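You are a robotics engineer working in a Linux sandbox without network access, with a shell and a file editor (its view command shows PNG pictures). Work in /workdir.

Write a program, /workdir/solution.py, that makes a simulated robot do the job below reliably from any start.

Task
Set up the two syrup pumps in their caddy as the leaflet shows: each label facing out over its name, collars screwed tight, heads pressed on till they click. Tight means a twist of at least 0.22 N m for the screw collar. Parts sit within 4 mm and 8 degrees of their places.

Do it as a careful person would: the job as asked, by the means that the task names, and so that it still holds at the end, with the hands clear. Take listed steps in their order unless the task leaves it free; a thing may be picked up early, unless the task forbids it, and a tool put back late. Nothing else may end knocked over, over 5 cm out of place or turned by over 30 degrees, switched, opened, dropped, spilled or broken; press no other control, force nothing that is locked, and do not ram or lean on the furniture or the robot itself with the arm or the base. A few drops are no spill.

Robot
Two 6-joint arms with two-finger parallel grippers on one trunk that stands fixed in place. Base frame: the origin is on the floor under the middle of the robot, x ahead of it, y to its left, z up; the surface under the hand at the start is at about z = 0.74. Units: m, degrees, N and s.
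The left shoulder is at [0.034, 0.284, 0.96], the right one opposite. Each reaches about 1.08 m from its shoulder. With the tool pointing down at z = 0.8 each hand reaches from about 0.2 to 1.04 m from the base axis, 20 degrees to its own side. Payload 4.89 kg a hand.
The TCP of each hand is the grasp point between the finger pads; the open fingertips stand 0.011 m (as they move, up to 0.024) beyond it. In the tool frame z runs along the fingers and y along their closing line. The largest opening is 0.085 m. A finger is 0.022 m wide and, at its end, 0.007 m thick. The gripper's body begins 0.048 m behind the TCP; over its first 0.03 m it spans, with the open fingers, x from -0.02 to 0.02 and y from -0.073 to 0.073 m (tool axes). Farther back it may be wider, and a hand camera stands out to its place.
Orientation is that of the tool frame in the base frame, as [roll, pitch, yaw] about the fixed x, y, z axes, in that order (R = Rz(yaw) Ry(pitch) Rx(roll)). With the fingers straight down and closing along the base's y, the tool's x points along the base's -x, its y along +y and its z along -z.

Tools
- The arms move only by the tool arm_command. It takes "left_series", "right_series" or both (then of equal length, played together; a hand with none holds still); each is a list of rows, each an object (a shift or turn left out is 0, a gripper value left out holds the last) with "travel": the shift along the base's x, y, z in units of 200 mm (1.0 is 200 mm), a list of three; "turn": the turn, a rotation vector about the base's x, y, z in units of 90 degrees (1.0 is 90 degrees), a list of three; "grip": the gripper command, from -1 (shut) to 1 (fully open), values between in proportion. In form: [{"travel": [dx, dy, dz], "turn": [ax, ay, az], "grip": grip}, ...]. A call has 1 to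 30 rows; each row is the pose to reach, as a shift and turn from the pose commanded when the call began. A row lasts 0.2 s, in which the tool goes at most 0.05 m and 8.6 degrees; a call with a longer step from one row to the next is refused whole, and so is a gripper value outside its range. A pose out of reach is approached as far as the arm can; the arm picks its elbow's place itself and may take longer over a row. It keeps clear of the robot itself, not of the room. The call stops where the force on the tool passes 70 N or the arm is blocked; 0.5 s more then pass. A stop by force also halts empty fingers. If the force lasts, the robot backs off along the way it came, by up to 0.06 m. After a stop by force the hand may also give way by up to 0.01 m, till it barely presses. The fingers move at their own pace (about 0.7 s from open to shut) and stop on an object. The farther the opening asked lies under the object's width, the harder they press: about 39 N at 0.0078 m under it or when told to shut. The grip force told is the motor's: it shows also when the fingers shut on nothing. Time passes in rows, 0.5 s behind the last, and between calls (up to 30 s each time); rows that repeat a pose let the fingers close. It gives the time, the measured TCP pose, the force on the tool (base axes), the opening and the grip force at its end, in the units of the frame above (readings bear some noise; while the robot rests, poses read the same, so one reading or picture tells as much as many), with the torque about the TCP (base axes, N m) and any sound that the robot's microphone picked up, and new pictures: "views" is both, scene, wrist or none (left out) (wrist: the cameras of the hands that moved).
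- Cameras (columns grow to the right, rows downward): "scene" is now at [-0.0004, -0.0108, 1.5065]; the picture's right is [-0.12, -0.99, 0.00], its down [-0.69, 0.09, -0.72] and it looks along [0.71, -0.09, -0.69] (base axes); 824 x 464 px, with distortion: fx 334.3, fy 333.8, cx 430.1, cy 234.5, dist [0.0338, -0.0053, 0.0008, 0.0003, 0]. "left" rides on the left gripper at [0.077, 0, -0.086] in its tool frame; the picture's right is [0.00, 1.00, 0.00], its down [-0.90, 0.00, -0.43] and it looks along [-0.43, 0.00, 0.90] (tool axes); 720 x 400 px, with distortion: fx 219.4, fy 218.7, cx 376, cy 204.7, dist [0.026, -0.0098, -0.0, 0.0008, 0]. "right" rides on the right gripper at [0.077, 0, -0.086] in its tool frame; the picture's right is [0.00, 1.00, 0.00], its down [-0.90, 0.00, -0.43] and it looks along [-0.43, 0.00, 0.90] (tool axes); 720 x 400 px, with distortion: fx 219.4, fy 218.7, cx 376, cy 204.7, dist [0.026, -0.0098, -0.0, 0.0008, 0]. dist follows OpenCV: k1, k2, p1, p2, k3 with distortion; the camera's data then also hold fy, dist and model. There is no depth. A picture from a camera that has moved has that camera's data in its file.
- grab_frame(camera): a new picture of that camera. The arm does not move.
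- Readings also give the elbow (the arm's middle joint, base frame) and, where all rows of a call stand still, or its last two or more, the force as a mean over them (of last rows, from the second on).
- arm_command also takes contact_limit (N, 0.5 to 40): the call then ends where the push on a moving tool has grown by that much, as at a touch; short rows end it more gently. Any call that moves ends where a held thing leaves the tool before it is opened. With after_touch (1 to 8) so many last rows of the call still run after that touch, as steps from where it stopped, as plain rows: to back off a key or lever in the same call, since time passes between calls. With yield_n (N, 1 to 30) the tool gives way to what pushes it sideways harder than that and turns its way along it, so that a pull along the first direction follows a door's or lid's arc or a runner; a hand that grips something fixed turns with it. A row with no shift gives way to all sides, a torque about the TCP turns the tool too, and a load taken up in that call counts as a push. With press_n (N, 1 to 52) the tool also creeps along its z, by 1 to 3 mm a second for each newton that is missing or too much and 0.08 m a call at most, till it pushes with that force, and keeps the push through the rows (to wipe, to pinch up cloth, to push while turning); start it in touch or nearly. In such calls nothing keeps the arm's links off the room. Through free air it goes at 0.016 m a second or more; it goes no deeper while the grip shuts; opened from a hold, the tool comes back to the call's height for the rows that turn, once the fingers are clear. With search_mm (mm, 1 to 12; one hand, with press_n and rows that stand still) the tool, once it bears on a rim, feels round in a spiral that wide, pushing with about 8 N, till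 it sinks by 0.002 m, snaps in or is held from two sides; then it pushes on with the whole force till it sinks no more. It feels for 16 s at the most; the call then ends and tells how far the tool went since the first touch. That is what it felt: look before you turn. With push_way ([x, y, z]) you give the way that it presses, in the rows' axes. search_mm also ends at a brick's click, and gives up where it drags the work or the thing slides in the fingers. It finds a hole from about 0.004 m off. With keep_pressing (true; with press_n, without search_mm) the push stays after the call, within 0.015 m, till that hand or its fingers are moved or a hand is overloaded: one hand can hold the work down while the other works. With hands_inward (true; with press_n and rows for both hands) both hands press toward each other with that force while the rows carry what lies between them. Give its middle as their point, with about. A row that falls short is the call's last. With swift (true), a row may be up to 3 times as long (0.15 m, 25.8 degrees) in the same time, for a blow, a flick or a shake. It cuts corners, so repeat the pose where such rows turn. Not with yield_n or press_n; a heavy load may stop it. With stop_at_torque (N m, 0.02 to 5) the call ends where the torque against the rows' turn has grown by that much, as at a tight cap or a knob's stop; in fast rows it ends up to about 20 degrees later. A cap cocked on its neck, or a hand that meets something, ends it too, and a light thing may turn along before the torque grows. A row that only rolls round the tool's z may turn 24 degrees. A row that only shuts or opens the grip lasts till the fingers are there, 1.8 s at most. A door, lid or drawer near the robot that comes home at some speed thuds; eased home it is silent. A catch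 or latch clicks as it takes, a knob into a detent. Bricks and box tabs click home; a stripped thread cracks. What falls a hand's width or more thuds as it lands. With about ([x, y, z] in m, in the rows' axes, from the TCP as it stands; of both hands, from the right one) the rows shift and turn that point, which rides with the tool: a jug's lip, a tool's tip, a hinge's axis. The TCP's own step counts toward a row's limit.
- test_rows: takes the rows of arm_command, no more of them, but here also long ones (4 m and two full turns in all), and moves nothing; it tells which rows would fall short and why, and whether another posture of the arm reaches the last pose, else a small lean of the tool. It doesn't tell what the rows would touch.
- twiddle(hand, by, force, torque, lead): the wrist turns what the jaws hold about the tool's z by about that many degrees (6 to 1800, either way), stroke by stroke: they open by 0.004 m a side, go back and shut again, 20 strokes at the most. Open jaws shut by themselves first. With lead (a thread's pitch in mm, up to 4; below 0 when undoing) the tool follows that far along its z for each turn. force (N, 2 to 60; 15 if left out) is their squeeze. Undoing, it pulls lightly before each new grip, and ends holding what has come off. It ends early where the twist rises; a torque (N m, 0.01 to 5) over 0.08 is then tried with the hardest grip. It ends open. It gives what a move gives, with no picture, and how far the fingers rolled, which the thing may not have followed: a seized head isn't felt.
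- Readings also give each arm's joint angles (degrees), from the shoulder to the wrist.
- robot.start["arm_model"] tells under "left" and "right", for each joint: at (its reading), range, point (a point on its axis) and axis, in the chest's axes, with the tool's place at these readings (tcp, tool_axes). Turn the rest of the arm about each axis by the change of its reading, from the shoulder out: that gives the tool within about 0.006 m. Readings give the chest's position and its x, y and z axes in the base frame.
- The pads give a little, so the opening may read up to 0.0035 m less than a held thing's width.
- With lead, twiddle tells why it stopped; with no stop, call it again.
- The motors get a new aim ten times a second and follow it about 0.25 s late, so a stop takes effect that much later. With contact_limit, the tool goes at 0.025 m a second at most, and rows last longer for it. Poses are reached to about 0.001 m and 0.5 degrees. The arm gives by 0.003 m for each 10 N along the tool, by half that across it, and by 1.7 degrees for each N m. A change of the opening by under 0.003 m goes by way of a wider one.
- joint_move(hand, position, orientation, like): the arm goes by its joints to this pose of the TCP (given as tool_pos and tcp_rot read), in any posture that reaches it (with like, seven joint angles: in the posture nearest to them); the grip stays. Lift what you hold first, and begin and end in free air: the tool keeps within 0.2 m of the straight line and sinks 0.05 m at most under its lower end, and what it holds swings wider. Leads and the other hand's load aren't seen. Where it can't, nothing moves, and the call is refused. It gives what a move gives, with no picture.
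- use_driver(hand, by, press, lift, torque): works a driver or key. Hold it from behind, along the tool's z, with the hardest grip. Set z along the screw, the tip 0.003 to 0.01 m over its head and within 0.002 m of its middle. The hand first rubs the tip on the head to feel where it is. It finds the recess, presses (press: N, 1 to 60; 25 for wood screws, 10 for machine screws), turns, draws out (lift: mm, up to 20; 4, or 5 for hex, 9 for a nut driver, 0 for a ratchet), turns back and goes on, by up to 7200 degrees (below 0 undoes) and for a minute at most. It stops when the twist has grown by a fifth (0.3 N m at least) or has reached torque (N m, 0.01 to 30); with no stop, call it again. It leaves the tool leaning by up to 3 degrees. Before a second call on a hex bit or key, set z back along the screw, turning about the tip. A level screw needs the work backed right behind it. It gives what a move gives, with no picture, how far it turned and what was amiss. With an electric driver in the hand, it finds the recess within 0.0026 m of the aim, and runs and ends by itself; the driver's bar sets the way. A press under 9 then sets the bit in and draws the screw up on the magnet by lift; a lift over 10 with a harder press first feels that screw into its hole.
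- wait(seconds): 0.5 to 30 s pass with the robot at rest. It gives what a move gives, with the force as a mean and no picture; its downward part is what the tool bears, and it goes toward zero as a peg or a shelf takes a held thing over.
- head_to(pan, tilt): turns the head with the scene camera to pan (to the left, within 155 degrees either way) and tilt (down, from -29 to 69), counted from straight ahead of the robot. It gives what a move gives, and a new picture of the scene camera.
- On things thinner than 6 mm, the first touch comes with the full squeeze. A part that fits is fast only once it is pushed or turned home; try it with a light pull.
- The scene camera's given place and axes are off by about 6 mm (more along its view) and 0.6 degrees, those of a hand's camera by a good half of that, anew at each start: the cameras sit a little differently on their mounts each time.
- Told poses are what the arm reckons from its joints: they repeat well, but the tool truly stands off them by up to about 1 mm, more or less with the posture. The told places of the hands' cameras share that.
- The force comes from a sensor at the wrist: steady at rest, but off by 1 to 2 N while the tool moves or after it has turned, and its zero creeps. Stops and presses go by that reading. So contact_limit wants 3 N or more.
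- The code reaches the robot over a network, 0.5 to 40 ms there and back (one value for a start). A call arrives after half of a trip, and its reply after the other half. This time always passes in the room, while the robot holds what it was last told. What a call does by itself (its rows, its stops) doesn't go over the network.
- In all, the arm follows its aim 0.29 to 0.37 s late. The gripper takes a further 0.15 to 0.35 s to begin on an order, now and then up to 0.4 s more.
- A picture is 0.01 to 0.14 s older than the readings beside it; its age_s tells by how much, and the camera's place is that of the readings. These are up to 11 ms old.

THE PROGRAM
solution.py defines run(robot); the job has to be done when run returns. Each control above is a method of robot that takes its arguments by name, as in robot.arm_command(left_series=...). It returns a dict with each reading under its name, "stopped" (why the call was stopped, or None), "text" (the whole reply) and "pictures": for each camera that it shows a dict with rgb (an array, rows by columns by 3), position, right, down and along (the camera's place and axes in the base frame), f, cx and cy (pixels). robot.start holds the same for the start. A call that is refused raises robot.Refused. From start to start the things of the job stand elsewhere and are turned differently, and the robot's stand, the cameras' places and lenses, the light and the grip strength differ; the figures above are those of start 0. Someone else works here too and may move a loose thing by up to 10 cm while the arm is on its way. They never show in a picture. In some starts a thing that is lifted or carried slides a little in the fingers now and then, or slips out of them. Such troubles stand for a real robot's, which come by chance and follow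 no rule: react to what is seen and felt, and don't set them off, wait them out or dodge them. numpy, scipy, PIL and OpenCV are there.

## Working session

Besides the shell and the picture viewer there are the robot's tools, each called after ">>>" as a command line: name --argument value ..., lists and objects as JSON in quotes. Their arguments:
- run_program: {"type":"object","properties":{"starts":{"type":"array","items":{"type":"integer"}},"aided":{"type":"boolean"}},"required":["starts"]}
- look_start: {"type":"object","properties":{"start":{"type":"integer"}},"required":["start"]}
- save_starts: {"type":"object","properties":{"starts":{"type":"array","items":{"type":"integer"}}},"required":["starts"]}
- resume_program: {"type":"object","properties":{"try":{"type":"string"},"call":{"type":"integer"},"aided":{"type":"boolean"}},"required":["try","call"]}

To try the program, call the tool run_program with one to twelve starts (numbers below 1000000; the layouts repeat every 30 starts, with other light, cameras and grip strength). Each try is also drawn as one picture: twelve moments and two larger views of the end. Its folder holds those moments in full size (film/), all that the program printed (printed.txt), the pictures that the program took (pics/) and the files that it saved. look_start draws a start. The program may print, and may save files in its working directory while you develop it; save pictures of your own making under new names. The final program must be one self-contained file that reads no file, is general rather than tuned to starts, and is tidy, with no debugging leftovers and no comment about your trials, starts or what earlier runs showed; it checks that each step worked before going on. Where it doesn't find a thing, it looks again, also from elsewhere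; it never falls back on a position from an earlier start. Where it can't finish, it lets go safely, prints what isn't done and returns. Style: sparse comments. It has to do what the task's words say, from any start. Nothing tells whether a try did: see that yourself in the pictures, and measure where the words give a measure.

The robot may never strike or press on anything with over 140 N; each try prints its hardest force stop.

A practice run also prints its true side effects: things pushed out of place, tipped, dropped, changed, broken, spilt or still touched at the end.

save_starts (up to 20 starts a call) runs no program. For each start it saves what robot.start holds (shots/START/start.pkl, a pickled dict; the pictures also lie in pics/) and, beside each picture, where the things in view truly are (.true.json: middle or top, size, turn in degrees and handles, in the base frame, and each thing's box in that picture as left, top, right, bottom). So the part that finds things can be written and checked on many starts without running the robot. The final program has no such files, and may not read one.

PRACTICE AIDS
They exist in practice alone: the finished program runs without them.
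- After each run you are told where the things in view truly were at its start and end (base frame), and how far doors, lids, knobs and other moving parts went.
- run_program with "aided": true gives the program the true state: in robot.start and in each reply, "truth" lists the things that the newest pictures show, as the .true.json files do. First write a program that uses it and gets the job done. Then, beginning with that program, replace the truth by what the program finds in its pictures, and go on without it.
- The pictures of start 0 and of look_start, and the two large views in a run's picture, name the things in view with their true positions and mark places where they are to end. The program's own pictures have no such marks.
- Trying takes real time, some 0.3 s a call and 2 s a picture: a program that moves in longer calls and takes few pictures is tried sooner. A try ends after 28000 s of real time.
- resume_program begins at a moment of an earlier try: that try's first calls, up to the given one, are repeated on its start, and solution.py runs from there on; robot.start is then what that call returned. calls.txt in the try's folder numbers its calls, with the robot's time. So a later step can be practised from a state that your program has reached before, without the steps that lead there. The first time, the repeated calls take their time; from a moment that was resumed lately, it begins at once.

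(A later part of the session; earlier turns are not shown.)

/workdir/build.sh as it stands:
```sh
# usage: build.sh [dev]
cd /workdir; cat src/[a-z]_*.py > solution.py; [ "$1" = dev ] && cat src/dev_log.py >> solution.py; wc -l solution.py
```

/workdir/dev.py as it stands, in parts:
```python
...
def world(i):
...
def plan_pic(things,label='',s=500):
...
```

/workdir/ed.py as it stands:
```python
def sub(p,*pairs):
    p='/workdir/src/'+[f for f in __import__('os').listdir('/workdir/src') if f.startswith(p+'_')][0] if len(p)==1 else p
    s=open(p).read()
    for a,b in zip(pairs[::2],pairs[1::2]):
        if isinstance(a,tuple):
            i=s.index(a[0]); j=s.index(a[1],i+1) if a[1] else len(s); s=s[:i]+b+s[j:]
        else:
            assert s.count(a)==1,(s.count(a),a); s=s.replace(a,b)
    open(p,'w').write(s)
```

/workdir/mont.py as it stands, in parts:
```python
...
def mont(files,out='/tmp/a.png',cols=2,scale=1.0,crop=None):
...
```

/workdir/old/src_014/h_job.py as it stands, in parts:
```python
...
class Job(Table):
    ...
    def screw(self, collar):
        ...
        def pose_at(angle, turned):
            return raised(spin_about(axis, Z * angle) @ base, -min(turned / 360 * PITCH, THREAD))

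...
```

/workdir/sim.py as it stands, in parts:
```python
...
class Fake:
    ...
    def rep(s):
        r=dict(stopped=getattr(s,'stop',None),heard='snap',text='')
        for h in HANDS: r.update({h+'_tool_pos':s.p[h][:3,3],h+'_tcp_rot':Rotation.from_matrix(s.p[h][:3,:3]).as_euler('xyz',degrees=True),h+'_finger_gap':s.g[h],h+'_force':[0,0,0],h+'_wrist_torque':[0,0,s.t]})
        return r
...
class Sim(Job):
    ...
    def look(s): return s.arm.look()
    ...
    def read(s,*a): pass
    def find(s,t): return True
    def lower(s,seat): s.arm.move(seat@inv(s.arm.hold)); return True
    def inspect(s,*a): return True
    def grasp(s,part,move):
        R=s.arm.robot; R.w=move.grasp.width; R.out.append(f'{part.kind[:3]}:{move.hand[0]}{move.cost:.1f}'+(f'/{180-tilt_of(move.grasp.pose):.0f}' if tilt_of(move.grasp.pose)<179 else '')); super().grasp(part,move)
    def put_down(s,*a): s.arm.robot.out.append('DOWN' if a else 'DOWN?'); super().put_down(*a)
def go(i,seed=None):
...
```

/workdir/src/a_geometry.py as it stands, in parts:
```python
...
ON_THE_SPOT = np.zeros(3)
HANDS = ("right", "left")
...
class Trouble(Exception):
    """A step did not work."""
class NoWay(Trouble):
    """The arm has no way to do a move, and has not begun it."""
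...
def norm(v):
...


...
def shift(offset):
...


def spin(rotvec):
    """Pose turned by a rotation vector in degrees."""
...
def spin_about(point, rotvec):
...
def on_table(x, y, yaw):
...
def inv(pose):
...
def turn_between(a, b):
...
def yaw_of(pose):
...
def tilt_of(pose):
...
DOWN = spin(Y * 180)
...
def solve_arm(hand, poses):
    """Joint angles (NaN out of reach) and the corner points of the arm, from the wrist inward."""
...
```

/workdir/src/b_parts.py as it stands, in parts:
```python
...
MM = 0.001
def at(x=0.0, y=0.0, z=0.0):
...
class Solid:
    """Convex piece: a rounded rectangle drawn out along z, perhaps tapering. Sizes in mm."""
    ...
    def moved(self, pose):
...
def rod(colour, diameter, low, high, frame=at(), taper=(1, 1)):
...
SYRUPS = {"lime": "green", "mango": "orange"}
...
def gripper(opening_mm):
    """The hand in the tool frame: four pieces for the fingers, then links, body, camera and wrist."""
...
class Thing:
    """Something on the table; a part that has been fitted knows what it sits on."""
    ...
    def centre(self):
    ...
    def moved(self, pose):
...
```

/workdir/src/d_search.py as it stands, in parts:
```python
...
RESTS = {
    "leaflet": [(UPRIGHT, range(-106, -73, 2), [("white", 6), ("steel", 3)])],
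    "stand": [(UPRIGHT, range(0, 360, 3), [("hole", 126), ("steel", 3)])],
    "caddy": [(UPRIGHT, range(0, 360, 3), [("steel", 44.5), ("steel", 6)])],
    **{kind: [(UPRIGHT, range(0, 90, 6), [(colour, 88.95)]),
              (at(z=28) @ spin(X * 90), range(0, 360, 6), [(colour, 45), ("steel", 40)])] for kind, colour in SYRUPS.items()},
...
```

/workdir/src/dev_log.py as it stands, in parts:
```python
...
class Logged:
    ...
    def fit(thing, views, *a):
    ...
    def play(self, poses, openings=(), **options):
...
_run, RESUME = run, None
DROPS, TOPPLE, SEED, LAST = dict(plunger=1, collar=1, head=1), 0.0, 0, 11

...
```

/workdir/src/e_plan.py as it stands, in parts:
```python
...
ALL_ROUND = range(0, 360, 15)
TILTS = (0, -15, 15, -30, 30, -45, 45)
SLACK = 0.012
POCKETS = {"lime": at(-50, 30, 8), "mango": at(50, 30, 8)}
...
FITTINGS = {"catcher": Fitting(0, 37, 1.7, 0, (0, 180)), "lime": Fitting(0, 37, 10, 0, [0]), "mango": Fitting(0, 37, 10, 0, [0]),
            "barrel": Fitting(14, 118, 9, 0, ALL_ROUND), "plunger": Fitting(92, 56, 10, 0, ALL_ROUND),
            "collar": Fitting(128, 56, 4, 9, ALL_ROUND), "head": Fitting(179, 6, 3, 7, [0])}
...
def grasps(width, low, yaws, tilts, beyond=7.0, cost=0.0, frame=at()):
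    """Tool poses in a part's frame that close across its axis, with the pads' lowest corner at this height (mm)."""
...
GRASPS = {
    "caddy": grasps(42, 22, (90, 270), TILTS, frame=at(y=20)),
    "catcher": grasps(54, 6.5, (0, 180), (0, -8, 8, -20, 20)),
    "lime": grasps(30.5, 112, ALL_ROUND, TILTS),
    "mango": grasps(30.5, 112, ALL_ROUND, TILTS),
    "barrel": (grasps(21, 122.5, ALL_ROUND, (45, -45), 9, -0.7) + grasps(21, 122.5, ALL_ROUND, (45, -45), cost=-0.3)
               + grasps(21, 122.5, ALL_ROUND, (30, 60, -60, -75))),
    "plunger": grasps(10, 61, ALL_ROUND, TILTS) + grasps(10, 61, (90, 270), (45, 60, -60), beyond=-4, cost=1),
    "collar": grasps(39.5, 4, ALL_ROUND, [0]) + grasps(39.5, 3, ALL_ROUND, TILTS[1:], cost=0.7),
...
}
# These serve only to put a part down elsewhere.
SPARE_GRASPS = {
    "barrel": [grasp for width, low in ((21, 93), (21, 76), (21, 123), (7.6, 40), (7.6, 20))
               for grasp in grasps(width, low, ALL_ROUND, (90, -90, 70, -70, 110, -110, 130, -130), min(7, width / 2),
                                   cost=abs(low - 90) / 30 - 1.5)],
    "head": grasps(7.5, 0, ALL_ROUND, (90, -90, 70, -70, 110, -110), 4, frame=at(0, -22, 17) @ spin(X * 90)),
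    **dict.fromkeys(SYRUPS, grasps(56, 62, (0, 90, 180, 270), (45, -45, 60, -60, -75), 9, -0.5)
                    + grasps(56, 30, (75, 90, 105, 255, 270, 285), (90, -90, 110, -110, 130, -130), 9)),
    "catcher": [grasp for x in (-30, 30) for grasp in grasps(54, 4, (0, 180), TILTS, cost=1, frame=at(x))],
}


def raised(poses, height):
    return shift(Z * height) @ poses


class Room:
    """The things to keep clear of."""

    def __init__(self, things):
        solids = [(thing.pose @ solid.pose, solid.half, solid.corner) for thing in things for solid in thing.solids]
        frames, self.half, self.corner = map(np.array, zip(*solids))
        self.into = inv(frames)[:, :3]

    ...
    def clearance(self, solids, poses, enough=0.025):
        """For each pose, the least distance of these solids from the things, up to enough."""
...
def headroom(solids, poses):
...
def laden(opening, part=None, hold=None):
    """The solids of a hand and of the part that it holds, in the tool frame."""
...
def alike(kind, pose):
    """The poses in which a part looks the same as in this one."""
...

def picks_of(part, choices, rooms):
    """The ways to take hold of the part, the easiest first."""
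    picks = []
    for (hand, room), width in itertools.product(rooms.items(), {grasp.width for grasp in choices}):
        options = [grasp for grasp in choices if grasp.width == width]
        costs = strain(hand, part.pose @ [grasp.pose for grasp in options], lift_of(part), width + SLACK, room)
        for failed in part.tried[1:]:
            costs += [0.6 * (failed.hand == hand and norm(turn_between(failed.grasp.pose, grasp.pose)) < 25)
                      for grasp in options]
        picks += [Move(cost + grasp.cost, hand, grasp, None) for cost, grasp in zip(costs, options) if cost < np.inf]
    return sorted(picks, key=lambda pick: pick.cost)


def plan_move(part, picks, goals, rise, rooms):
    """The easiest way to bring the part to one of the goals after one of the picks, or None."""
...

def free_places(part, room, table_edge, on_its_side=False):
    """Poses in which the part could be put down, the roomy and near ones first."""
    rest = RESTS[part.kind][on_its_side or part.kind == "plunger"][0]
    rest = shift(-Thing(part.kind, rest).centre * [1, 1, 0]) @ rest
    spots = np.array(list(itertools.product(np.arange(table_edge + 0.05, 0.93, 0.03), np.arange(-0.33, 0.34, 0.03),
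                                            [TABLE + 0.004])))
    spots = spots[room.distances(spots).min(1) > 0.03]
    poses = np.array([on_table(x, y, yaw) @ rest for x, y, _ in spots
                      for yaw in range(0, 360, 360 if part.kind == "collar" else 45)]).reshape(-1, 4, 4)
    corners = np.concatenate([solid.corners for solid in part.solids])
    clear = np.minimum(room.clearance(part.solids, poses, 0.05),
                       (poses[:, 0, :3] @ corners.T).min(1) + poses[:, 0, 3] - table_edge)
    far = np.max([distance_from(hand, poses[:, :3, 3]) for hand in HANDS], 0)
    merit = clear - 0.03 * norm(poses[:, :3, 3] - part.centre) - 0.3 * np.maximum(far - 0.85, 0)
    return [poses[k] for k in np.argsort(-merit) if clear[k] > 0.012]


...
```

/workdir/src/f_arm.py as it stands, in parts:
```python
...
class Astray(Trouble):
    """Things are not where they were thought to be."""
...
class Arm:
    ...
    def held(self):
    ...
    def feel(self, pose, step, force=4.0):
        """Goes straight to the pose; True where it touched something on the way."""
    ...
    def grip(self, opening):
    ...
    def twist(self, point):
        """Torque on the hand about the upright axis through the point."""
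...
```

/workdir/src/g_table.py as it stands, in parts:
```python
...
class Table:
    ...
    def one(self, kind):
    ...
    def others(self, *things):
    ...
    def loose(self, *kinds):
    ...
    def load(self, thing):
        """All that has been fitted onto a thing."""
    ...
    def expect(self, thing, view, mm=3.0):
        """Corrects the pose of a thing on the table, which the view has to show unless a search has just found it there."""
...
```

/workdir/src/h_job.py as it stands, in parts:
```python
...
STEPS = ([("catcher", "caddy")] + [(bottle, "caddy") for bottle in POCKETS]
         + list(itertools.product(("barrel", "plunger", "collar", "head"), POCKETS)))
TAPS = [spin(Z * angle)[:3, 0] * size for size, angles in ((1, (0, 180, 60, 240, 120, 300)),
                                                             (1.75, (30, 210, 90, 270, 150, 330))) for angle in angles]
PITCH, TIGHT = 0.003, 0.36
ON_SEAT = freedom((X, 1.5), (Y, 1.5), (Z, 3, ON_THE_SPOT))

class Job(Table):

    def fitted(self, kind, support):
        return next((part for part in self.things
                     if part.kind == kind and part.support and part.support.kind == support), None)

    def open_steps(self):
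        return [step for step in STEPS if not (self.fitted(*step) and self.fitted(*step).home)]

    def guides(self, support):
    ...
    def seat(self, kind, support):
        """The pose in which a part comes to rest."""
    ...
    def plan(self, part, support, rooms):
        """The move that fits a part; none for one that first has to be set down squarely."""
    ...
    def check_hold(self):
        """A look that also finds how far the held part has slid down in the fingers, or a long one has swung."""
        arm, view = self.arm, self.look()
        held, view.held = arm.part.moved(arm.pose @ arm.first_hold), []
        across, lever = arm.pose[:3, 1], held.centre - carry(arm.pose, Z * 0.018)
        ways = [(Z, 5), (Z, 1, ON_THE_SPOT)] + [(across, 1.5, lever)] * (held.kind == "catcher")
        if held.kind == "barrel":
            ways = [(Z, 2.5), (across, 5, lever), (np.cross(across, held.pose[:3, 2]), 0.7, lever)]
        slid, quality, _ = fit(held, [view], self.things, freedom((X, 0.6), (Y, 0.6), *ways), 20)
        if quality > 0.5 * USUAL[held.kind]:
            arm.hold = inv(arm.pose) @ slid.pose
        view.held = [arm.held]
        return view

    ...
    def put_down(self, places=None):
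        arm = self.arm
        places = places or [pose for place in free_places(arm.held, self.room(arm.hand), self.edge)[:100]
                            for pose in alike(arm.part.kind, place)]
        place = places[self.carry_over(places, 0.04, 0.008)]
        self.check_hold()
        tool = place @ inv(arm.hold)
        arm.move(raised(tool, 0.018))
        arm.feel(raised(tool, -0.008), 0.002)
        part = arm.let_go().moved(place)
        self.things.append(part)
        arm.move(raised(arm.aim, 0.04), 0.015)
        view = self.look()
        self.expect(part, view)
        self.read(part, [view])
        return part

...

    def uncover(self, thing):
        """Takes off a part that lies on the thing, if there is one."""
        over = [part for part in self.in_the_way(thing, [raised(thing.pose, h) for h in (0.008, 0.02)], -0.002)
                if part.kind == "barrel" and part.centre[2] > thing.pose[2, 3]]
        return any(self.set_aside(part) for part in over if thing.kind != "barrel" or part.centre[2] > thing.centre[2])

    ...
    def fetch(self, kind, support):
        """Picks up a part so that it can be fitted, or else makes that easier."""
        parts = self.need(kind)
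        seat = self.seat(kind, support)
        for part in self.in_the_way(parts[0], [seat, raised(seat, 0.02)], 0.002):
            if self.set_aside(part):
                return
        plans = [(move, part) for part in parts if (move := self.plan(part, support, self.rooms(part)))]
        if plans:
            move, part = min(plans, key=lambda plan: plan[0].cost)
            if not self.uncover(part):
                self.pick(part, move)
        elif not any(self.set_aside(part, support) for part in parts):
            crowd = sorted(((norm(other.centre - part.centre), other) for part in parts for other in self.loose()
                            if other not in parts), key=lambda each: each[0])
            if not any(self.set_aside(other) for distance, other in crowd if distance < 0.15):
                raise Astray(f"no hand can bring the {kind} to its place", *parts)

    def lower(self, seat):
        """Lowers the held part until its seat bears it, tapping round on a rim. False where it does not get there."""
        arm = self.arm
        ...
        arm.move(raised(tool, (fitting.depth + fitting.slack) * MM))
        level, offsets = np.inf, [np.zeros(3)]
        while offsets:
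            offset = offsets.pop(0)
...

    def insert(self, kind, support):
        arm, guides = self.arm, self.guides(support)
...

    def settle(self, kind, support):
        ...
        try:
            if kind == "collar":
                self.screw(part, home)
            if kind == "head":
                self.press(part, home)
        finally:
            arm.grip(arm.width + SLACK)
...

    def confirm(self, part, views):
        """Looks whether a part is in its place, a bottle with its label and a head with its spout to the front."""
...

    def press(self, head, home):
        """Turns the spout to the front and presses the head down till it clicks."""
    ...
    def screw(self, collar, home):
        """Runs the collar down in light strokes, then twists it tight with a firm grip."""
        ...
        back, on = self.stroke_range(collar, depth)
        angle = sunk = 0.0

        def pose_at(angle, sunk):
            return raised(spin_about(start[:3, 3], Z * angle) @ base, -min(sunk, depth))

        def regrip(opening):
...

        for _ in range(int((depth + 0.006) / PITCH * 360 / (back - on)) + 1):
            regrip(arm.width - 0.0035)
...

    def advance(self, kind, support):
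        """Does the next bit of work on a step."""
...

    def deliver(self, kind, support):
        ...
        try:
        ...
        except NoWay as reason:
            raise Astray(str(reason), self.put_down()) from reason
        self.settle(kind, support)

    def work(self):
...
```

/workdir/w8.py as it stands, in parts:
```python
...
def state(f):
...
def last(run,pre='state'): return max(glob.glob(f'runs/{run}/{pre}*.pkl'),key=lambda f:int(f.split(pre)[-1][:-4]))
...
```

```bash
cd /workdir; for s in 31 32 33 34 35 39; do echo "== $s"; grep -A1 "search \(plunger\|collar\|head\)" runs/018_start$s/trace.txt | grep -B1 truly | grep -v "^--" | awk '{n=$1; $1=""; if (!seen[$0]++) print n $0}' | sed 's/\.0//g' | cut -c1-170 | head -6; grep "DROP" runs/018_start$s/trace.txt; done; cat w6.py | head -30
```

```text
== 31
273 search plunger [(0.79, [706, 170, 751], 86)]
273 truly [([706, 172, 751], 84, 172), ([664, 205, 792], 0, -83)] yaw 176 axis [0.1 1. 0.1]
299 search plunger [(0.95, [707, 171, 750], 85)]
299 truly [([707, 172, 751], 84, 173), ([751, 70, 886], 0, -85)] yaw 176 axis [0.1 1. 0.1]
308 search plunger [(0.96, [707, 171, 750], 84)]
317 search plunger [(0.96, [707, 170, 749], 84)]
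261 DROP plunger [678.3 130.6 922.7]
== 32
211 search plunger [(1, [670, 115, 747], 85)]
211 truly [([669, 116, 749], 87, -156), ([648, 185, 792], 0, -86)] yaw -163 axis [-0.3 1. 0.1]
266 search collar [(0.53, [865, 342, 765], 90), (0.53, [849, 312, 791], 90), (0.36, [856, 332, 771], 177)]
266 truly [([681, -180, 756], 0, 120), ([835, -298, 16], 180, 10)] yaw -118 axis [-0.9 0.5 0. ]
295 search collar [(0.49, [1022, 623, 788], 83), (0.48, [1013, 591, 794], 77), (0.41, [1037, 613, 767], 175)]
295 truly [([681, -180, 756], 0, 120), ([835, -298, 16], 180, 10)] yaw -167 axis [-0.2 1. 0.1]
199 DROP plunger [687.6  62.4 865. ]
254 DROP collar [780.6 -49.  967.8]
== 33
154 search plunger [(0.67, [872, 156, 785], 0)]
154 truly [([847, 257, 792], 0, -98), ([872, 156, 786], 0, -92)] yaw 0 axis [0. 0. 1.]
208 search collar [(13, [824, -165, 756], 180)]
208 truly [([824, -165, 756], 180, 129), ([903, -246, 756], 0, 100)] yaw 0 axis [ 0. 0. -1.]
495 search head [(0.67, [823, -200, 750], 90), (0.51, [702, -324, 752], 0), (0.17, [883, 55, 769], 91)]
495 truly [([744, -315, 752], 0, 86), ([822, -200, 751], 90, -176)] yaw -176 axis [-0.1 1. 0. ]
142 DROP plunger [871.4 156.1 847.8]
196 DROP collar [ 804.7 -121.1  859.3]
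483 DROP head [ 763.7 -242.5  795. ]
== 34
177 search plunger [(0.75, [706, 189, 785], 0)]
177 truly [([706, 189, 786], 0, -99), ([663, 294, 792], 0, -91)] yaw 0 axis [-0. -0. 1.]
231 search collar [(1.17, [898, -157, 756], 0)]
231 truly [([898, -156, 756], 0, 83), ([974, -280, 756], 0, -128)] yaw -1 axis [0. 0. 1.]
384 search head [(0.66, [783, -142, 752], 0), (0.56, [877, 136, 752], 0)]
384 truly [([752, -157, 752], 0, -114), ([782, -141, 752], 0, 84)] yaw 83 axis [0. 0. 1.]
165 DROP plunger [705.8 189.2 846.9]
219 DROP collar [ 881.1 -153.4  801.7]
369 DROP head [810.  -87.  881.3]
== 35
197 search plunger [(0.87, [778, 64, 749], 93), (0.21, [710, -405, 778], 98)]
197 truly [([778, 62, 749], 96, 153), ([712, 138, 792], 0, -102)] yaw 18 axis [ 0.3 -1. -0. ]
223 search plunger [(0.9, [777, 64, 747], 92)]
223 truly [([779, 62, 749], 96, 154), ([757, -12, 886], 0, -106)] yaw 18 axis [ 0.3 -1. -0. ]
232 search plunger [(0.9, [777, 64, 747], 93)]
241 search plunger [(0.9, [777, 64, 746], 91)]
185 DROP plunger [770.6 110.9 872.5]
== 39
180 search plunger [(0.7, [781, 163, 792], 0)]
180 truly [([782, 162, 792], 0, -78), ([702, 190, 792], 0, -90)] yaw 0 axis [0. 0. 1.]
234 search collar [(0.95, [705, -112, 756], 180), (0.51, [915, 388, 768], 88)]
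234 truly [([949, 48, 756], 0, 14), ([706, -113, 756], 180, -88)] yaw 0 axis [-0. -0. -1.]
255 search head [(0.85, [716, -231, 752], 0), (0.52, [694, -253, 752], 0), (0.52, [678, -214, 752], 0)]
255 truly [([617, -390, 752], 0, 16), ([717, -232, 752], 0, 87)] yaw 87 axis [0. 0. 1.]
167 DROP plunger [780.4 162.1 847. ]
222 DROP collar [690.4 -63.1 801.3]
243 DROP head [ 724.5 -221.3  791.7]
from dev import *
def scene(f):
    S=pickle.load(open(f,'rb')); return [Thing(t[0],t[1]) for t in S['things'] if t[4] and not t[5]],[Thing(t[0],t[1]) for t in S['things'] if t[5]]
if __name__=='__main__':
  for run,a in (('015_start25',40),('015_start24',73),('015_start64',55),('015_start62',88),('015_start65',113),('015_start87',133)):
    L=rawlog(run); known,lost=scene(f'runs/{run}/state{a}.pkl'); kind=lost[0].kind
    ns=[n for n in range(a+1,len(L)) if L[n][2]['pictures']]; V=[view_at(run,n) for n in ns]
    t0=time.time(); R=search(kind,RESTS[kind],V,known,fallen=True)
    print(run,kind,len(V),f'{time.time()-t0:.0f}s',[(t['centre'],t['tilt'],t['yaw']) for t in L[ns[0]][2]['truth'] if KIND.get(t['name'])==kind])
    for s,t in R[:3]: print('   ',round(s,2),carry(t.pose,np.array(MID[kind])*MM)*1000,round(tilt_of(t.pose),1),round(yaw_of(t.pose)),t.pose[:3,2])
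```

```bash
cd /workdir; cp -r src old/src_018; cat > /tmp/e.py <<'E'
import sys; sys.path.insert(0,'/workdir')
from ed import sub
sub('e',
('    "barrel": (grasps(21, 122.5','    "plunger": grasps(10'),
'''    "barrel": (grasps(21, 123.6, ALL_ROUND, (45, -45), 9, -0.7) + grasps(21, 123.6, ALL_ROUND, (45, -45), cost=-0.3)
               + grasps(21, 123.6, ALL_ROUND, (30, 60, -60, -75))),
''',
('# These serve only to put','def raised'),
'''# These serve only to put a part down elsewhere.
SPARE_GRASPS = {
    "catcher": [grasp for x in (-30, 30) for grasp in grasps(54, 4, (0, 180), TILTS, cost=1, frame=at(x))],
    **dict.fromkeys(SYRUPS, grasps(56, 62, (0, 90, 180, 270), (45, -45, 60, -60, -75), 9, -0.5)
                    + grasps(56, 30, (75, 90, 105, 255, 270, 285), (90, -90, 110, -110, 130, -130), 9)),
    "barrel": [grasp for width, low in ((21, 93), (21, 76), (21, 124), (7.6, 40), (7.6, 20))
               for grasp in grasps(width, low, ALL_ROUND, CROSSWISE, min(7, width / 2), abs(low - 90) / 30 - 1.5)],
    "plunger": [grasp for width, low in ((14.4, 29), (10, 52), (10, 68), (10, 80), (12, 0))
                for grasp in grasps(width, low, ALL_ROUND, CROSSWISE + (50, -50), 4.5, abs(low - 45) / 30 - 1)],
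    "collar": (grasps(39.5, 8, ALL_ROUND, (0, -25, 25, -45, 45, -55, -65, -90, 90), frame=at(z=33) @ DOWN)
               + grasps(29, 22, ALL_ROUND, TILTS, cost=1.5)),
    "head": (grasps(7.5, 0, ALL_ROUND, CROSSWISE[:6], 4, frame=at(0, -22, 17) @ spin(X * 90))
             + grasps(30, 13, ALL_ROUND, (0, -25, 25, -50, -60), frame=at(z=24) @ DOWN)
             + grasps(30, -11, (0, 180), (50, -50, 60, -60), -2)
             + grasps(24, -6, (0, 180), TILTS, 0, 1, at(z=12) @ spin(Y * 90) @ spin(Z * 90))
             + grasps(24, -6, (0, 180), TILTS, 0, 1, at(z=12) @ spin(-Y * 90) @ spin(Z * 90))),
}
# The poses in which a part can be put down, the most useful first. A tipped head falls onto its foot.
LAYS = {kind: sorted((rest[0] for rest in RESTS[kind][kind == "plunger":]), key=tilt_of) for kind in FITTINGS}
LAYS["head"][1:1] = [spin_about(X * side * 0.015, Y * side * 32) for side in (-1, 1)]


''',
'SLACK = 0.012','CROSSWISE = (90, -90, 70, -70, 110, -110, 130, -130)\nSLACK = 0.012',
('def free_places','    spots = np.array'),
'''def free_places(part, lay, room, table_edge):
    """Poses in which the part could be put down that way up, the roomy and near ones first."""
    lay = shift(-Thing(part.kind, lay).centre * [1, 1, 0]) @ lay
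    yaws = [0] if part.kind == "collar" and abs(lay[2, 2]) > 0.9 else range(0, 360, 45)
''',
('    poses = np.array([on_table(x, y, yaw) @ rest','    corners = np.concatenate([solid.corners for solid in part.solids])\n    clear'),
'''    poses = np.array([on_table(x, y, yaw) @ lay for x, y, _ in spots for yaw in yaws]).reshape(-1, 4, 4)
''')
sub('h',
('TAPS = [','PITCH, TIGHT'),
'''RING = [spin(Z * angle)[:3, 0] for angle in (0, 180, 60, 240, 120, 300)]
RINGS = RING + [1.75 * np.cross(Z, way) for way in RING]
''',
'class Job(Table):\n',
'''def taps(kind, height):
    """The shifts and turns to try for a part that has come down on a rim so many mm over its seat."""
    if kind == "catcher":
        return [(0.0012 * way, turn) for way in [ON_THE_SPOT, *RINGS] for turn in (0, 0.7, -0.7)][1:]
    return [(way * (0.005 if height > 70 else 0.0012), 0) for way in RINGS]


class Job(Table):
''',
('        ways = [(Z, 5), (Z, 1, ON_THE_SPOT)] +','            ways = [(Z, 2.5)'),
'''        ways = [(Z, 5), (Z, 1, ON_THE_SPOT)]
        if held.kind in ("barrel", "plunger") and tilt_of(arm.hold) < 155:
''',
('    def put_down','        place = places['),
'''    def put_down(self, places):
        arm = self.arm
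''',
('        view = self.look()\n        self.expect(part, view)','    def uncover'),
'''        if 20 < tilt_of(place) < 50:
            self.lost.append(part)
        else:
            view = self.look()
            self.expect(part, view)
            self.read(part, [view])
        return part

    def put_away(self):
        """Puts the held part down wherever that can be done."""
        arm, kind = self.arm, self.arm.part.kind
        for lay in LAYS[kind]:
            with contextlib.suppress(NoWay):
                return self.put_down([pose for place in free_places(arm.held, lay, self.room(arm.hand), self.edge)[:100]
                                      for pose in alike(kind, place)])
        raise NoWay(f"the {kind} can't be put down")

    def moves_aside(self, part, support, keep_free):
        """Ways to put a part down in the open, with their costs; with a support, so that it is then easier to fit."""
        rooms, room = self.rooms(part), Room(self.others(part) + self.clutter + list(keep_free))
        picks, moves = picks_of(part, GRASPS[part.kind] + SPARE_GRASPS[part.kind], rooms), []
        for rank, lay in enumerate(LAYS[part.kind]):
            if rank and tilt_of(lay) > tilt_of(part.pose) + 25:
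                break
            fit_for = [pick for pick in picks if clears_table(pick.grasp, alike(part.kind, on_table(0, 0, 0) @ lay))]
            for place in free_places(part, lay, room, self.edge)[:40] if fit_for else []:
                move = plan_move(part, fit_for[:60], alike(part.kind, place), 0.04, rooms)
                onward = move and (self.plan(part.moved(place), support, rooms) if support and not rank else move)
                if onward:
                    moves.append((move.cost + onward.cost + 0.03 * len(moves), move))
                if len(moves) > 5:
                    break
            if moves:
                break
        return moves

    def set_aside(self, part, support=None, keep_free=()):
        """Puts a part down in the open; False where it can't."""
        if self.uncover(part):
            return True
        moves = self.moves_aside(part, support, keep_free)
        if moves:
            move = min(moves, key=lambda each: each[0])[1]
            self.pick(part, move)
            self.put_down([move.goal])
        return bool(moves)

''',
('            crowd = sorted(','    def lower'),
'''            if not any(self.clear_round(part) for part in parts):
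                raise Astray(f"no hand can bring the {kind} to its place", *parts)

    def clear_round(self, part):
        """Takes away one of the loose parts that crowd this one."""
        ring = Thing("ring", on_table(*part.centre[:2], 0), [rod("glass", 260, 0, 20)])
        crowd = [other for other in self.loose() if other is not part and norm(other.centre - part.centre) < 0.14]
        return any(self.set_aside(other, keep_free=[ring])
                   for other in sorted(crowd, key=lambda other: norm(other.centre - part.centre)))

''',
('        level, offsets = np.inf','    def insert'),
'''        level, aims, middle = np.inf, [tool], seat[:3, 3]
        while aims:
            aim = aims.pop(0)
            if level < np.inf:
                arm.play([raised(arm.aim, 0.003), raised(aim, (level + 3) * MM)])
            if not arm.feel(raised(aim, -(fitting.slack + 4) * MM), 0.002):
                return False
            height = (arm.pose[2, 3] - tool[2, 3]) / MM
            if height < fitting.slack:
                return True
            if 70 < height < 110:
                return False  # a barrel's tube has gone down beside the neck
            if height < level - 2.5:
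                level = height
                aims = [shift(step) @ spin_about(middle, Z * turn) @ aim for step, turn in taps(arm.part.kind, height)]
        return False

''',
'''            if kind == "collar":
                self.screw(part, home)
            if kind == "head":
                self.press(part, home)
        finally:''',
'''            if FITTINGS[kind].travel and self.held_aslant(part):
                return
            if kind == "collar":
                self.screw(part, home)
            if kind == "head":
                self.press(part, home)
        finally:''',
'    def confirm(self',
'''    def held_aslant(self, part):
        """Whether a part on its seat is better taken anew, from nearer straight above."""
        tilt = tilt_of(self.arm.aim)
        return tilt < 175 and any(tilt_of(pick.grasp.pose) > tilt + 10
                                  for pick in picks_of(part, GRASPS[part.kind], self.rooms(part))[:1])

    def confirm(self''',
('        for _ in range(int((depth + 0.006)','    def advance'),
'''        for _ in range(80):
            regrip(arm.width - 0.0035)
            steps = np.linspace(0, back - on, 2 + int((back - on) / 8))[1:]
            stopped = arm.play([pose_at(back - step, sunk + step / 360 * PITCH) for step in steps], stop_at_torque=0.15)
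            angle = turn_between(base, arm.aim)[2]
            sunk += (back - angle) / 360 * PITCH
            collar.pose = raised(start, -min(sunk, depth))
            if stopped and sunk > depth - 0.006:
                regrip(0)
                slack = arm.twist(axis)
                for angle in np.arange(back, max(on, back - 36), -1.5)[1:]:
                    arm.play([pose_at(angle, sunk)] * 3)
                    if (twist := arm.twist(axis)) - max(slack, let_go) > TIGHT:
                        arm.grip(arm.width + 0.008)
                        if twist - (let_go := arm.twist(axis)) > 0.85 * TIGHT:
                            return
                        break
            if sunk > depth + 0.009:
                break
        raise Trouble("the collar does not come tight")

''',
'        angle = sunk = 0.0\n','        axis, angle, sunk, let_go = start[:3, 3], 0.0, 0.0, -np.inf\n',
'spin_about(start[:3, 3], Z * angle) @ base','spin_about(axis, Z * angle) @ base',
'raise Astray(str(reason), self.put_down())','raise Astray(str(reason), self.put_away())',
'                    self.put_down()\n','                    self.put_away()\n')
sub('e','def picks_of',
'''def clears_table(grasp, poses):
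    """Whether a part that is held so can be put down in one of these poses."""
    return headroom(laden(grasp.width + SLACK), np.array(poses) @ grasp.pose).max() > 0.0015


def picks_of''')
sub('/workdir/src/dev_log.py','dict(plunger=1, collar=1, head=1), 0.0','{}, 0.0')
E
python3 /tmp/e.py
cat > x1.py <<'E'
from sim import *
import w8
def sim_state(f,change=None,upto=None):
    S=pickle.load(open(f,'rb'))
    T=[Thing(t[0],t[1]) for t in S['things']]
    for t,x in zip(T,S['things']): t.support,t.home=None if x[2] is None else T[x[2]],x[3]
    T=[t for t in T if t.pose is not None]
    R=Fake(); R.out=[]; J=Sim(R); J.world=S['edge'],T,[Thing("clutter", p, [Solid("glass", s[0], s[1], 0, s[2])]) for p, s in S["clutter"]]
    Job.work.__globals__['print']=lambda *a: R.out.append('['+str(a[0])+']'); t0=time.time()
    J.work(); return J,('FAIL ' if J.open_steps() else '')+' '.join(k for k,_ in itertools.groupby(R.out))[:300]+f' cpu{time.time()-t0:.0f}'
if __name__=='__main__':
  for s in sys.argv[1:]: sys.stdout.write(s+' '+sim_state(w8.last(f'018_start{s}'))[1]+'\n'); sys.stdout.flush()
E
python3 - <<'E'
import sys; sys.path.insert(0,'/workdir')
from ed import sub
sub('/workdir/sim.py',"    def find(s,t): return True\n","""    def find(s,t):
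        if t.pose is None: return False
        if t.kind=='head' and 20<tilt_of(t.pose)<50: t.pose=on_table(*t.pose[:2,3],yaw_of(t.pose))
        return True
""","s.arm.robot.out.append('DOWN' if a else 'DOWN?'); super()","s.arm.robot.out.append(f'DOWN{tilt_of(a[0][0]):.0f}'+'?'*(len(a[0])>1)); return super()",
"h+'_wrist_torque':[0,0,s.t]","h+'_wrist_torque':[0,0,s.t*(s.g[h]==getattr(s,'w',0))]")
E
export OMP_NUM_THREADS=1 OPENBLAS_NUM_THREADS=1; (timeout 550 python3 x1.py 31 33 39 > /tmp/o1 2>&1 &  timeout 550 python3 x1.py 34 35 > /tmp/o2 2>&1; wait); cat /tmp/o1 /tmp/o2
```

```text
31 plu:r2.5/90 DOWN90 plu:l1.9/45 col:r0.2 col:l1.1/15 col:l0.2 hea:l0.0 hea:r0.6/30 hea:l0.2 cpu4
33 col:r3.1/125 DOWN90 col:r1.5/45 col:l0.2 hea:r0.3/15 hea:r2.8/90 DOWN32 hea:l0.0 cpu3
39 col:l3.8/30 DOWN0 col:r1.1/15 col:l1.3/125 DOWN90 col:l3.6/45 DOWN0 col:r1.1/15 col:r0.4 hea:r0.3/15 cpu319
34 FAIL [no hand can bring the head to its place] cpu3
35 FAIL [no hand can bring the plunger to its place] cpu1
```

```bash
cd /workdir; export OMP_NUM_THREADS=1 OPENBLAS_NUM_THREADS=1; cat > /tmp/p.py <<'E'
import sys; sys.path.insert(0,'/workdir')
from w8 import *
ims=[]
for s,k in ((34,'head'),(35,'plunger'),(39,'collar')):
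    e,T,B=state(last(f'018_start{s}')); ims.append(plan_pic(T+B,str(s),900)[150:560,200:720])
mont(ims,cols=3)
E
rm -f /tmp/a.png; python3 /tmp/p.py
```

```text
(no output)
```

View /tmp/a.png

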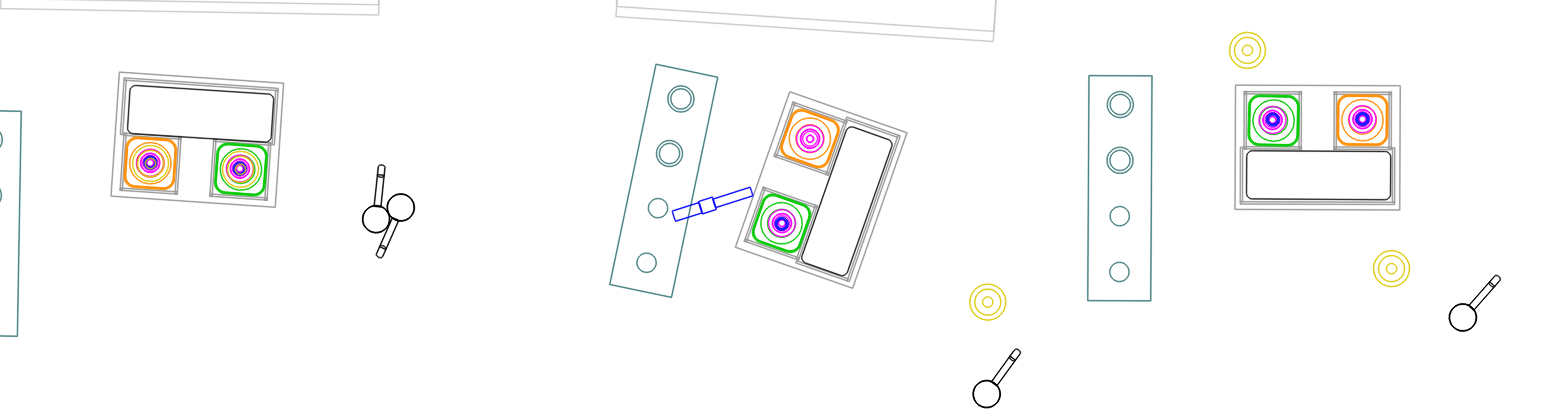

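```bash
cd /workdir; export OMP_NUM_THREADS=1 OPENBLAS_NUM_THREADS=1; python3 - <<'E'
import sys; sys.path.insert(0,'/workdir')
from ed import sub
sub('e',('    "plunger": [grasp for width, low in ((14.4','    "collar": (grasps(39.5, 8'),
'''    "plunger": [grasp for width, low in ((14.4, 29), (10, 52), (10, 68), (10, 80), (12, 2))
                for tilt, beyond in ((90, 4.5), (90, 2), (70, 1), (110, 1), (50, -3), (130, -3))
                for grasp in grasps(width, low, ALL_ROUND, (tilt, -tilt), beyond, abs(low - 45) / 30 - beyond / 4)],
''',
'''    "head": (grasps(7.5, 0, ALL_ROUND, CROSSWISE[:6], 4, frame=at(0, -22, 17) @ spin(X * 90))
''','''    "head": ([grasp for low in (22, 34)
              for grasp in grasps(7.5, low, ALL_ROUND, CROSSWISE[:6], 4, low / 30 - 0.7, at(z=17) @ spin(X * 90))]
''')
sub('h','''            if FITTINGS[kind].travel and self.held_aslant(part):''','''            if kind == "collar" and self.held_aslant(part):''')
E
(timeout 550 python3 -m cProfile -s cumtime x1.py 39 2>&1 | head -30 | cut -c1-150 > /tmp/o1 &  timeout 550 python3 x1.py 34 35 > /tmp/o2 2>&1; wait); cat /tmp/o1 /tmp/o2
```

```text
39 col:l3.8/30 DOWN0 col:r1.1/15 col:l1.3/125 DOWN90 col:l3.6/45 DOWN0 col:r1.1/15 col:r0.4 hea:r0.3/15 cpu355
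         50882183 function calls (50865521 primitive calls) in 356.317 seconds

   Ordered by: cumulative time

   ncalls  tottime  percall  cumtime  percall filename:lineno(function)
    424/1    0.004    0.000  356.330  356.330 {built-in method builtins.exec}
        1    0.000    0.000  356.330  356.330 x1.py:1(<module>)
        1    0.000    0.000  354.717  354.717 x1.py:3(sim_state)
        1    0.000    0.000  354.683  354.683 h_job.py:398(work)
       12    0.000    0.000  354.682   29.557 h_job.py:373(advance)
        7    0.000    0.000  351.451   50.207 h_job.py:213(fetch)
       74    0.239    0.003  346.617    4.684 e_plan.py:232(plan_move)
      564    0.903    0.002  346.109    0.614 e_plan.py:155(route)
  375/228    0.000    0.000  345.087    1.514 {built-in method builtins.any}
        6    0.000    0.000  345.087   57.514 h_job.py:225(<genexpr>)
        3    0.000    0.000  345.087  115.029 h_job.py:167(set_aside)
        3    0.006    0.002  343.277  114.426 h_job.py:148(moves_aside)
    25642    1.737    0.000  167.761    0.007 e_plan.py:143(passable)
  1232002   17.943    0.000  149.267    0.000 a_geometry.py:87(blend)
  3206327  136.157    0.000  136.157    0.000 {Rodrigues}
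    38981    6.584    0.000  127.588    0.003 e_plan.py:126(sweeps)
  1310679   11.485    0.000  100.511    0.000 a_geometry.py:71(turn_between)
    14233   14.145    0.001   82.326    0.006 e_plan.py:83(clearance)
   216737   18.782    0.000   69.027    0.000 e_plan.py:79(distances)
  1895648   10.845    0.000   67.649    0.000 a_geometry.py:48(spin)
   419747    9.444    0.000   63.510    0.000 b_parts.py:64(outside)
   630116    6.522    0.000   43.826    0.000 a_geometry.py:55(spin_about)
    51177    0.834    0.000   43.357    0.001 a_geometry.py:93(line)
   839494   38.930    0.000   38.930    0.000 b_parts.py:66(joined)
34 hea:r1.9/36 DOWN0 hea:l0.2 hea:r0.6/30 cpu3
35 FAIL [no hand can bring the plunger to its place] cpu1
```

```bash
cd /workdir; export OMP_NUM_THREADS=1 OPENBLAS_NUM_THREADS=1; cat > /tmp/p.py <<'E'
import sys; sys.path.insert(0,'/workdir')
from w8 import *
e,T,B=state(last('018_start35')); p=[t for t in T if t.kind=='plunger' and tilt_of(t.pose)>45][0]
room=Room([t for t in T if t is not p]); print(p.centre*1000,p.pose[:3,3]*1000)
out=[]
for g in SPARE_GRASPS['plunger']:
    P=(p.pose@g.pose)[None]
    if tilt_of(P[0])<135: continue
    S=gripper(round((g.width+SLACK)/MM))
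    v=np.array([headroom(S[:4],P)[0],room.clearance(S[:4],P)[0],min(room.clearance(S[4:],raised(P,h))[0] for h in (0,.03,.055))])*1000
    out.append((v.min(),g.width,round(g.pose[2,3]*1000),round(180-tilt_of(g.pose)),round(180-tilt_of(P[0])),v,[bool(np.isfinite(solve_arm(h,P)[0]).all()) for h in HANDS]))
for o in sorted(out,key=lambda o:-o[0])[:8]: print(o[1:])
e,T,B=state(last('018_start39')); p=[t for t in T if t.kind=='collar' and t.centre[0]>.9][0]
rooms={h:Room([t for t in T if t is not p]+B) for h in HANDS}
P=picks_of(p,GRASPS['collar']+SPARE_GRASPS['collar'],rooms)
for m in P[:8]:
    s=raised(p.pose@m.grasp.pose,.045); sol=laden(m.grasp.width,p,inv(m.grasp.pose))
    print(m.hand,round(m.cost,1),m.grasp.width,round(tilt_of(s)),solve_arm(m.hand,s)[0],rooms[m.hand].clearance(sol,np.array([raised(s,h) for h in (0,.03,.06,.1,.15,.2)]))*1000,[bool(np.isfinite(solve_arm(m.hand,raised(s,h))[0]).all()) for h in (.05,.1,.15,.2)])
E
python3 /tmp/p.py
```

```text
[777.3   64.16 747.66] [763.35 108.11 749.7 ]
(0.014400000000000001, 40, 90, 3, array([ 5.96,  1.94, -0.47]), [True, True])
(0.014400000000000001, 40, 90, 3, array([ 3.47, -0.56, -0.58]), [True, True])
(0.012, 21, 70, 23, array([ 4.39, -0.61, -0.08]), [True, True])
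(0.01, 70, 110, 17, array([ 2.29, -0.75,  1.01]), [True, True])
(0.014400000000000001, 40, 90, 15, array([ 0.85,  5.81, -0.78]), [True, True])
(0.014400000000000001, 31, 110, 23, array([-0.81,  3.19, 11.01]), [True, True])
(0.01, 54, 110, 23, array([-1.5 ,  7.77,  6.06]), [True, True])
(0.014400000000000001, 40, 90, 15, array([-1.56,  3.48, -0.66]), [True, True])
left 3.4 0.0395 150 [[  6.98  78.72  15.45  99.06  60.36 -80.19]] [ 9.57 12.71 23.18 25.   25.   25.  ] [False, False, False, False]
left 3.7 0.029 135 [[  3.55  74.47  27.24 106.77  45.23 -82.83]] [12.04 12.31 14.89 25.   25.   25.  ] [True, True, False, False]
left 3.7 0.0395 150 [[ 6.98 78.72 15.45 99.06 60.36 99.81]] [ 9.57 17.53 23.18 25.   25.   25.  ] [False, False, False, False]
left 3.8 0.029 150 [[  6.94  78.06  13.87  96.8   60.36 -80.23]] [12.43 18.16 25.   25.   25.   25.  ] [False, False, False, False]
left 4.0 0.029 135 [[  3.55  74.47  27.24 106.77  45.23  97.17]] [21.85 24.43 25.   25.   25.   25.  ] [True, True, False, False]
left 4.1 0.029 150 [[ 6.94 78.06 13.87 96.8  60.36 99.77]] [15.62 23.51 25.   25.   25.   25.  ] [False, False, False, False]
```

```bash
cd /workdir; export OMP_NUM_THREADS=1 OPENBLAS_NUM_THREADS=1; python3 - <<'E'
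import sys; sys.path.insert(0,'/workdir')
from ed import sub
sub('e',('    "barrel": [grasp for width, low in ((21, 93)','    "collar": (grasps(39.5, 8'),
'''    "barrel": [grasp for width, low in ((21, 93), (21, 76), (21, 124), (7.6, 40), (7.6, 20))
               for grasp in crosswise(width, low, min(8, width / 2), abs(low - 90) / 30)],
    "plunger": [grasp for width, low in ((14.4, 29), (10, 52), (10, 66), (10, 78), (12, 4))
                for grasp in crosswise(width, low, 4.5, abs(low - 45) / 30)],
''',
('''    "head": ([grasp for low in (22, 34)''','             + grasps(30, 13'),
'''    "head": ([grasp for low in (22, 34) for grasp in crosswise(7.5, low, 4, low / 30, at(z=17) @ spin(X * 90))]
''','CROSSWISE = (90, -90, 70, -70, 110, -110, 130, -130)\n','',
'GRASPS = {\n    "caddy"','''def crosswise(width, low, depth, cost, frame=at()):
    """Grasps across a lying rod, with the pads' lowest corner that deep under its axis (mm)."""
    found = []
    for lean in range(-40, 41, 10):
        beyond = (depth - 11 * abs(np.sin(np.radians(lean)))) / np.cos(np.radians(lean))
        found += [grasp._replace(cost=cost + abs(lean) / 60)
                  for grasp in grasps(width, low, ALL_ROUND, (90 + lean, -90 - lean), beyond, frame=frame)]
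    return found


GRASPS = {
    "caddy"''')
E
cat > x2.py <<'E'
"""Random drops of small parts on the stand-in."""
from sim import *
def go(i,kind,seed):
    rng=np.random.default_rng(seed*1000+i); R=Fake(); R.out=[]; J=Sim(R); J.world=world(i); t0=time.time(); done=[]
    order=[s for s in ALL if s[0]==kind]; step=order[rng.integers(2)]; STEPS[:]=ALL[:ALL.index(order[1])+1]
    def insert(k,s):
        if (k,s)!=step or done: return Job.insert(J,k,s)
        part=J.arm.held; a,b=part.centre,J.seat(k,s)[:3,3]
        rest=RESTS[k][rng.integers(k=='plunger',len(RESTS[k]))][0]; rest=shift(-Thing(k,rest).centre*[1,1,0])@rest
        while True:
            c=a+(b-a)*rng.random()+rng.normal(0,.03,3); P=on_table(*c[:2],rng.uniform(0,360))@rest
            if Room(J.things+J.clutter).clearance(part.solids,P[None])[0]>0 and c[0]>J.edge+.02: break
        part.pose=P; J.things.append(part); J.arm.part=None; J.arm.move(raised(J.arm.aim,.05)); R.out[:]=[f'DROP{tilt_of(P):.0f}']; done.append(1)
        raise Trouble('')
    J.insert=insert
    Job.work.__globals__['print']=lambda *a: R.out.append('['+str(a[0])[:22]+']')
    J.work(); bad=bool(J.open_steps())
    if bad: pickle.dump((J.edge,[(t.kind,t.pose) for t in J.things]),open(f'/tmp/bad_{kind}{i}.pkl','wb'))
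    sys.stdout.write(f'{i:2d} {kind} '+('FAIL ' if bad else '')+' '.join(k for k,_ in itertools.groupby(R.out) if k!='[]')[:130]+f' cpu{time.time()-t0:.0f}\n'); sys.stdout.flush()
ALL=list(STEPS)
for i in map(int,sys.argv[3:]):
    for kind in sys.argv[1].split(','): go(i,kind,int(sys.argv[2]))
E
python3 x1.py 35; (python3 x2.py plunger,collar,head 0 $(seq 0 2 29) > /tmp/o1 2>&1 &  python3 x2.py plunger,collar,head 0 $(seq 1 2 29) > /tmp/o2 2>&1 &) ; sleep 240; cat /tmp/o1 /tmp/o2; bash build.sh dev
```

```text
35 plu:l2.5/100 DOWN90 plu:l1.9/45 col:r0.2 col:r0.6 hea:r0.0 hea:r0.3/15 cpu6
 0 plunger DROP90 plu:r1.9/100 DOWN90 plu:r1.9/45 cpu9
 0 collar DROP180 col:r0.8/155 DOWN90 col:r1.5/45 col:r0.5 cpu12
 0 head DROP90 hea:r0.9/50 DOWN32 hea:r0.3/15 cpu17
 2 plunger DROP90 plu:r1.9/45 cpu11
 2 collar DROP0 col:r1.1/15 col:l0.8 cpu14
 2 head DROP180 hea:r2.0/130 DOWN90 hea:r1.0/75 DOWN32 hea:l0.3/15 cpu21
 4 plunger DROP90 plu:l2.1/90 DOWN90 plu:l1.9/45 cpu16
 4 collar DROP90 col:r1.3/125 DOWN90 col:r1.6/45 col:l0.2 cpu15
 4 head DROP90 hea:r2.7/75 DOWN32 hea:l0.1 cpu15
 6 plunger DROP90 plu:r0.3 plu:l2.8/45 cpu7
 6 collar DROP180 col:r0.2 col:r0.8/155 DOWN90 col:r1.5/45 col:r0.2 cpu11
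 6 head DROP90 hea:r0.1 hea:r0.9/50 DOWN32 hea:r0.0 cpu10
 8 plunger FAIL DROP90 [no hand can bring the ] cpu4
 8 collar DROP0 col:l1.1/15 cpu5
 8 head DROP180 hea:r0.0/180 DOWN180 hea:r1.8/120 DOWN90 hea:r1.0/75 DOWN32 hea:l0.4/15 cpu11
10 plunger DROP90 plu:l4.4/60 cpu15
10 collar DROP90 col:r1.4/30 col:r1.1/15 cpu17
10 head DROP90 hea:l0.9/50 DOWN32 hea:l0.3/15 cpu20
 1 plunger DROP90 plu:r0.3 plu:l1.9/45 cpu9
 1 collar DROP180 col:r0.2 col:r1.2/155 DOWN90 col:r1.5/45 col:l0.2 cpu12
 1 head DROP90 hea:r0.1 hea:r1.0/75 DOWN32 hea:l0.1 cpu18
 3 plunger DROP90 plu:l2.7/60 cpu9
 3 collar DROP0 col:r0.9 cpu13
 3 head DROP0 hea:r0.3/15 cpu15
 5 plunger DROP90 plu:r4.0/60 cpu13
 5 collar DROP90 col:r3.9/45 col:r0.2 cpu17
 5 head DROP90 hea:r1.6/77 DOWN32 hea:r0.3/15 cpu16
 7 plunger FAIL DROP90 [no hand can bring the ] cpu7
 7 collar DROP180 col:l1.8/155 DOWN90 col:r2.7/45 DOWN0 col:r0.2 cpu18
 7 head DROP90 hea:r0.9/50 DOWN32 hea:r0.1 cpu11
 9 plunger DROP90 plu:l0.4/15 plu:r3.0/45 cpu13
 9 collar DROP90 col:l1.5/45 col:r1.1/15 col:l5.2/45 col:r0.3 cpu21
 9 head DROP90 hea:r0.9/15 hea:r0.9/50 DOWN32 hea:r0.3/15 cpu23
11 plunger DROP90 plu:r0.4 plu:r2.7/60 cpu10
2006 solution.py
```

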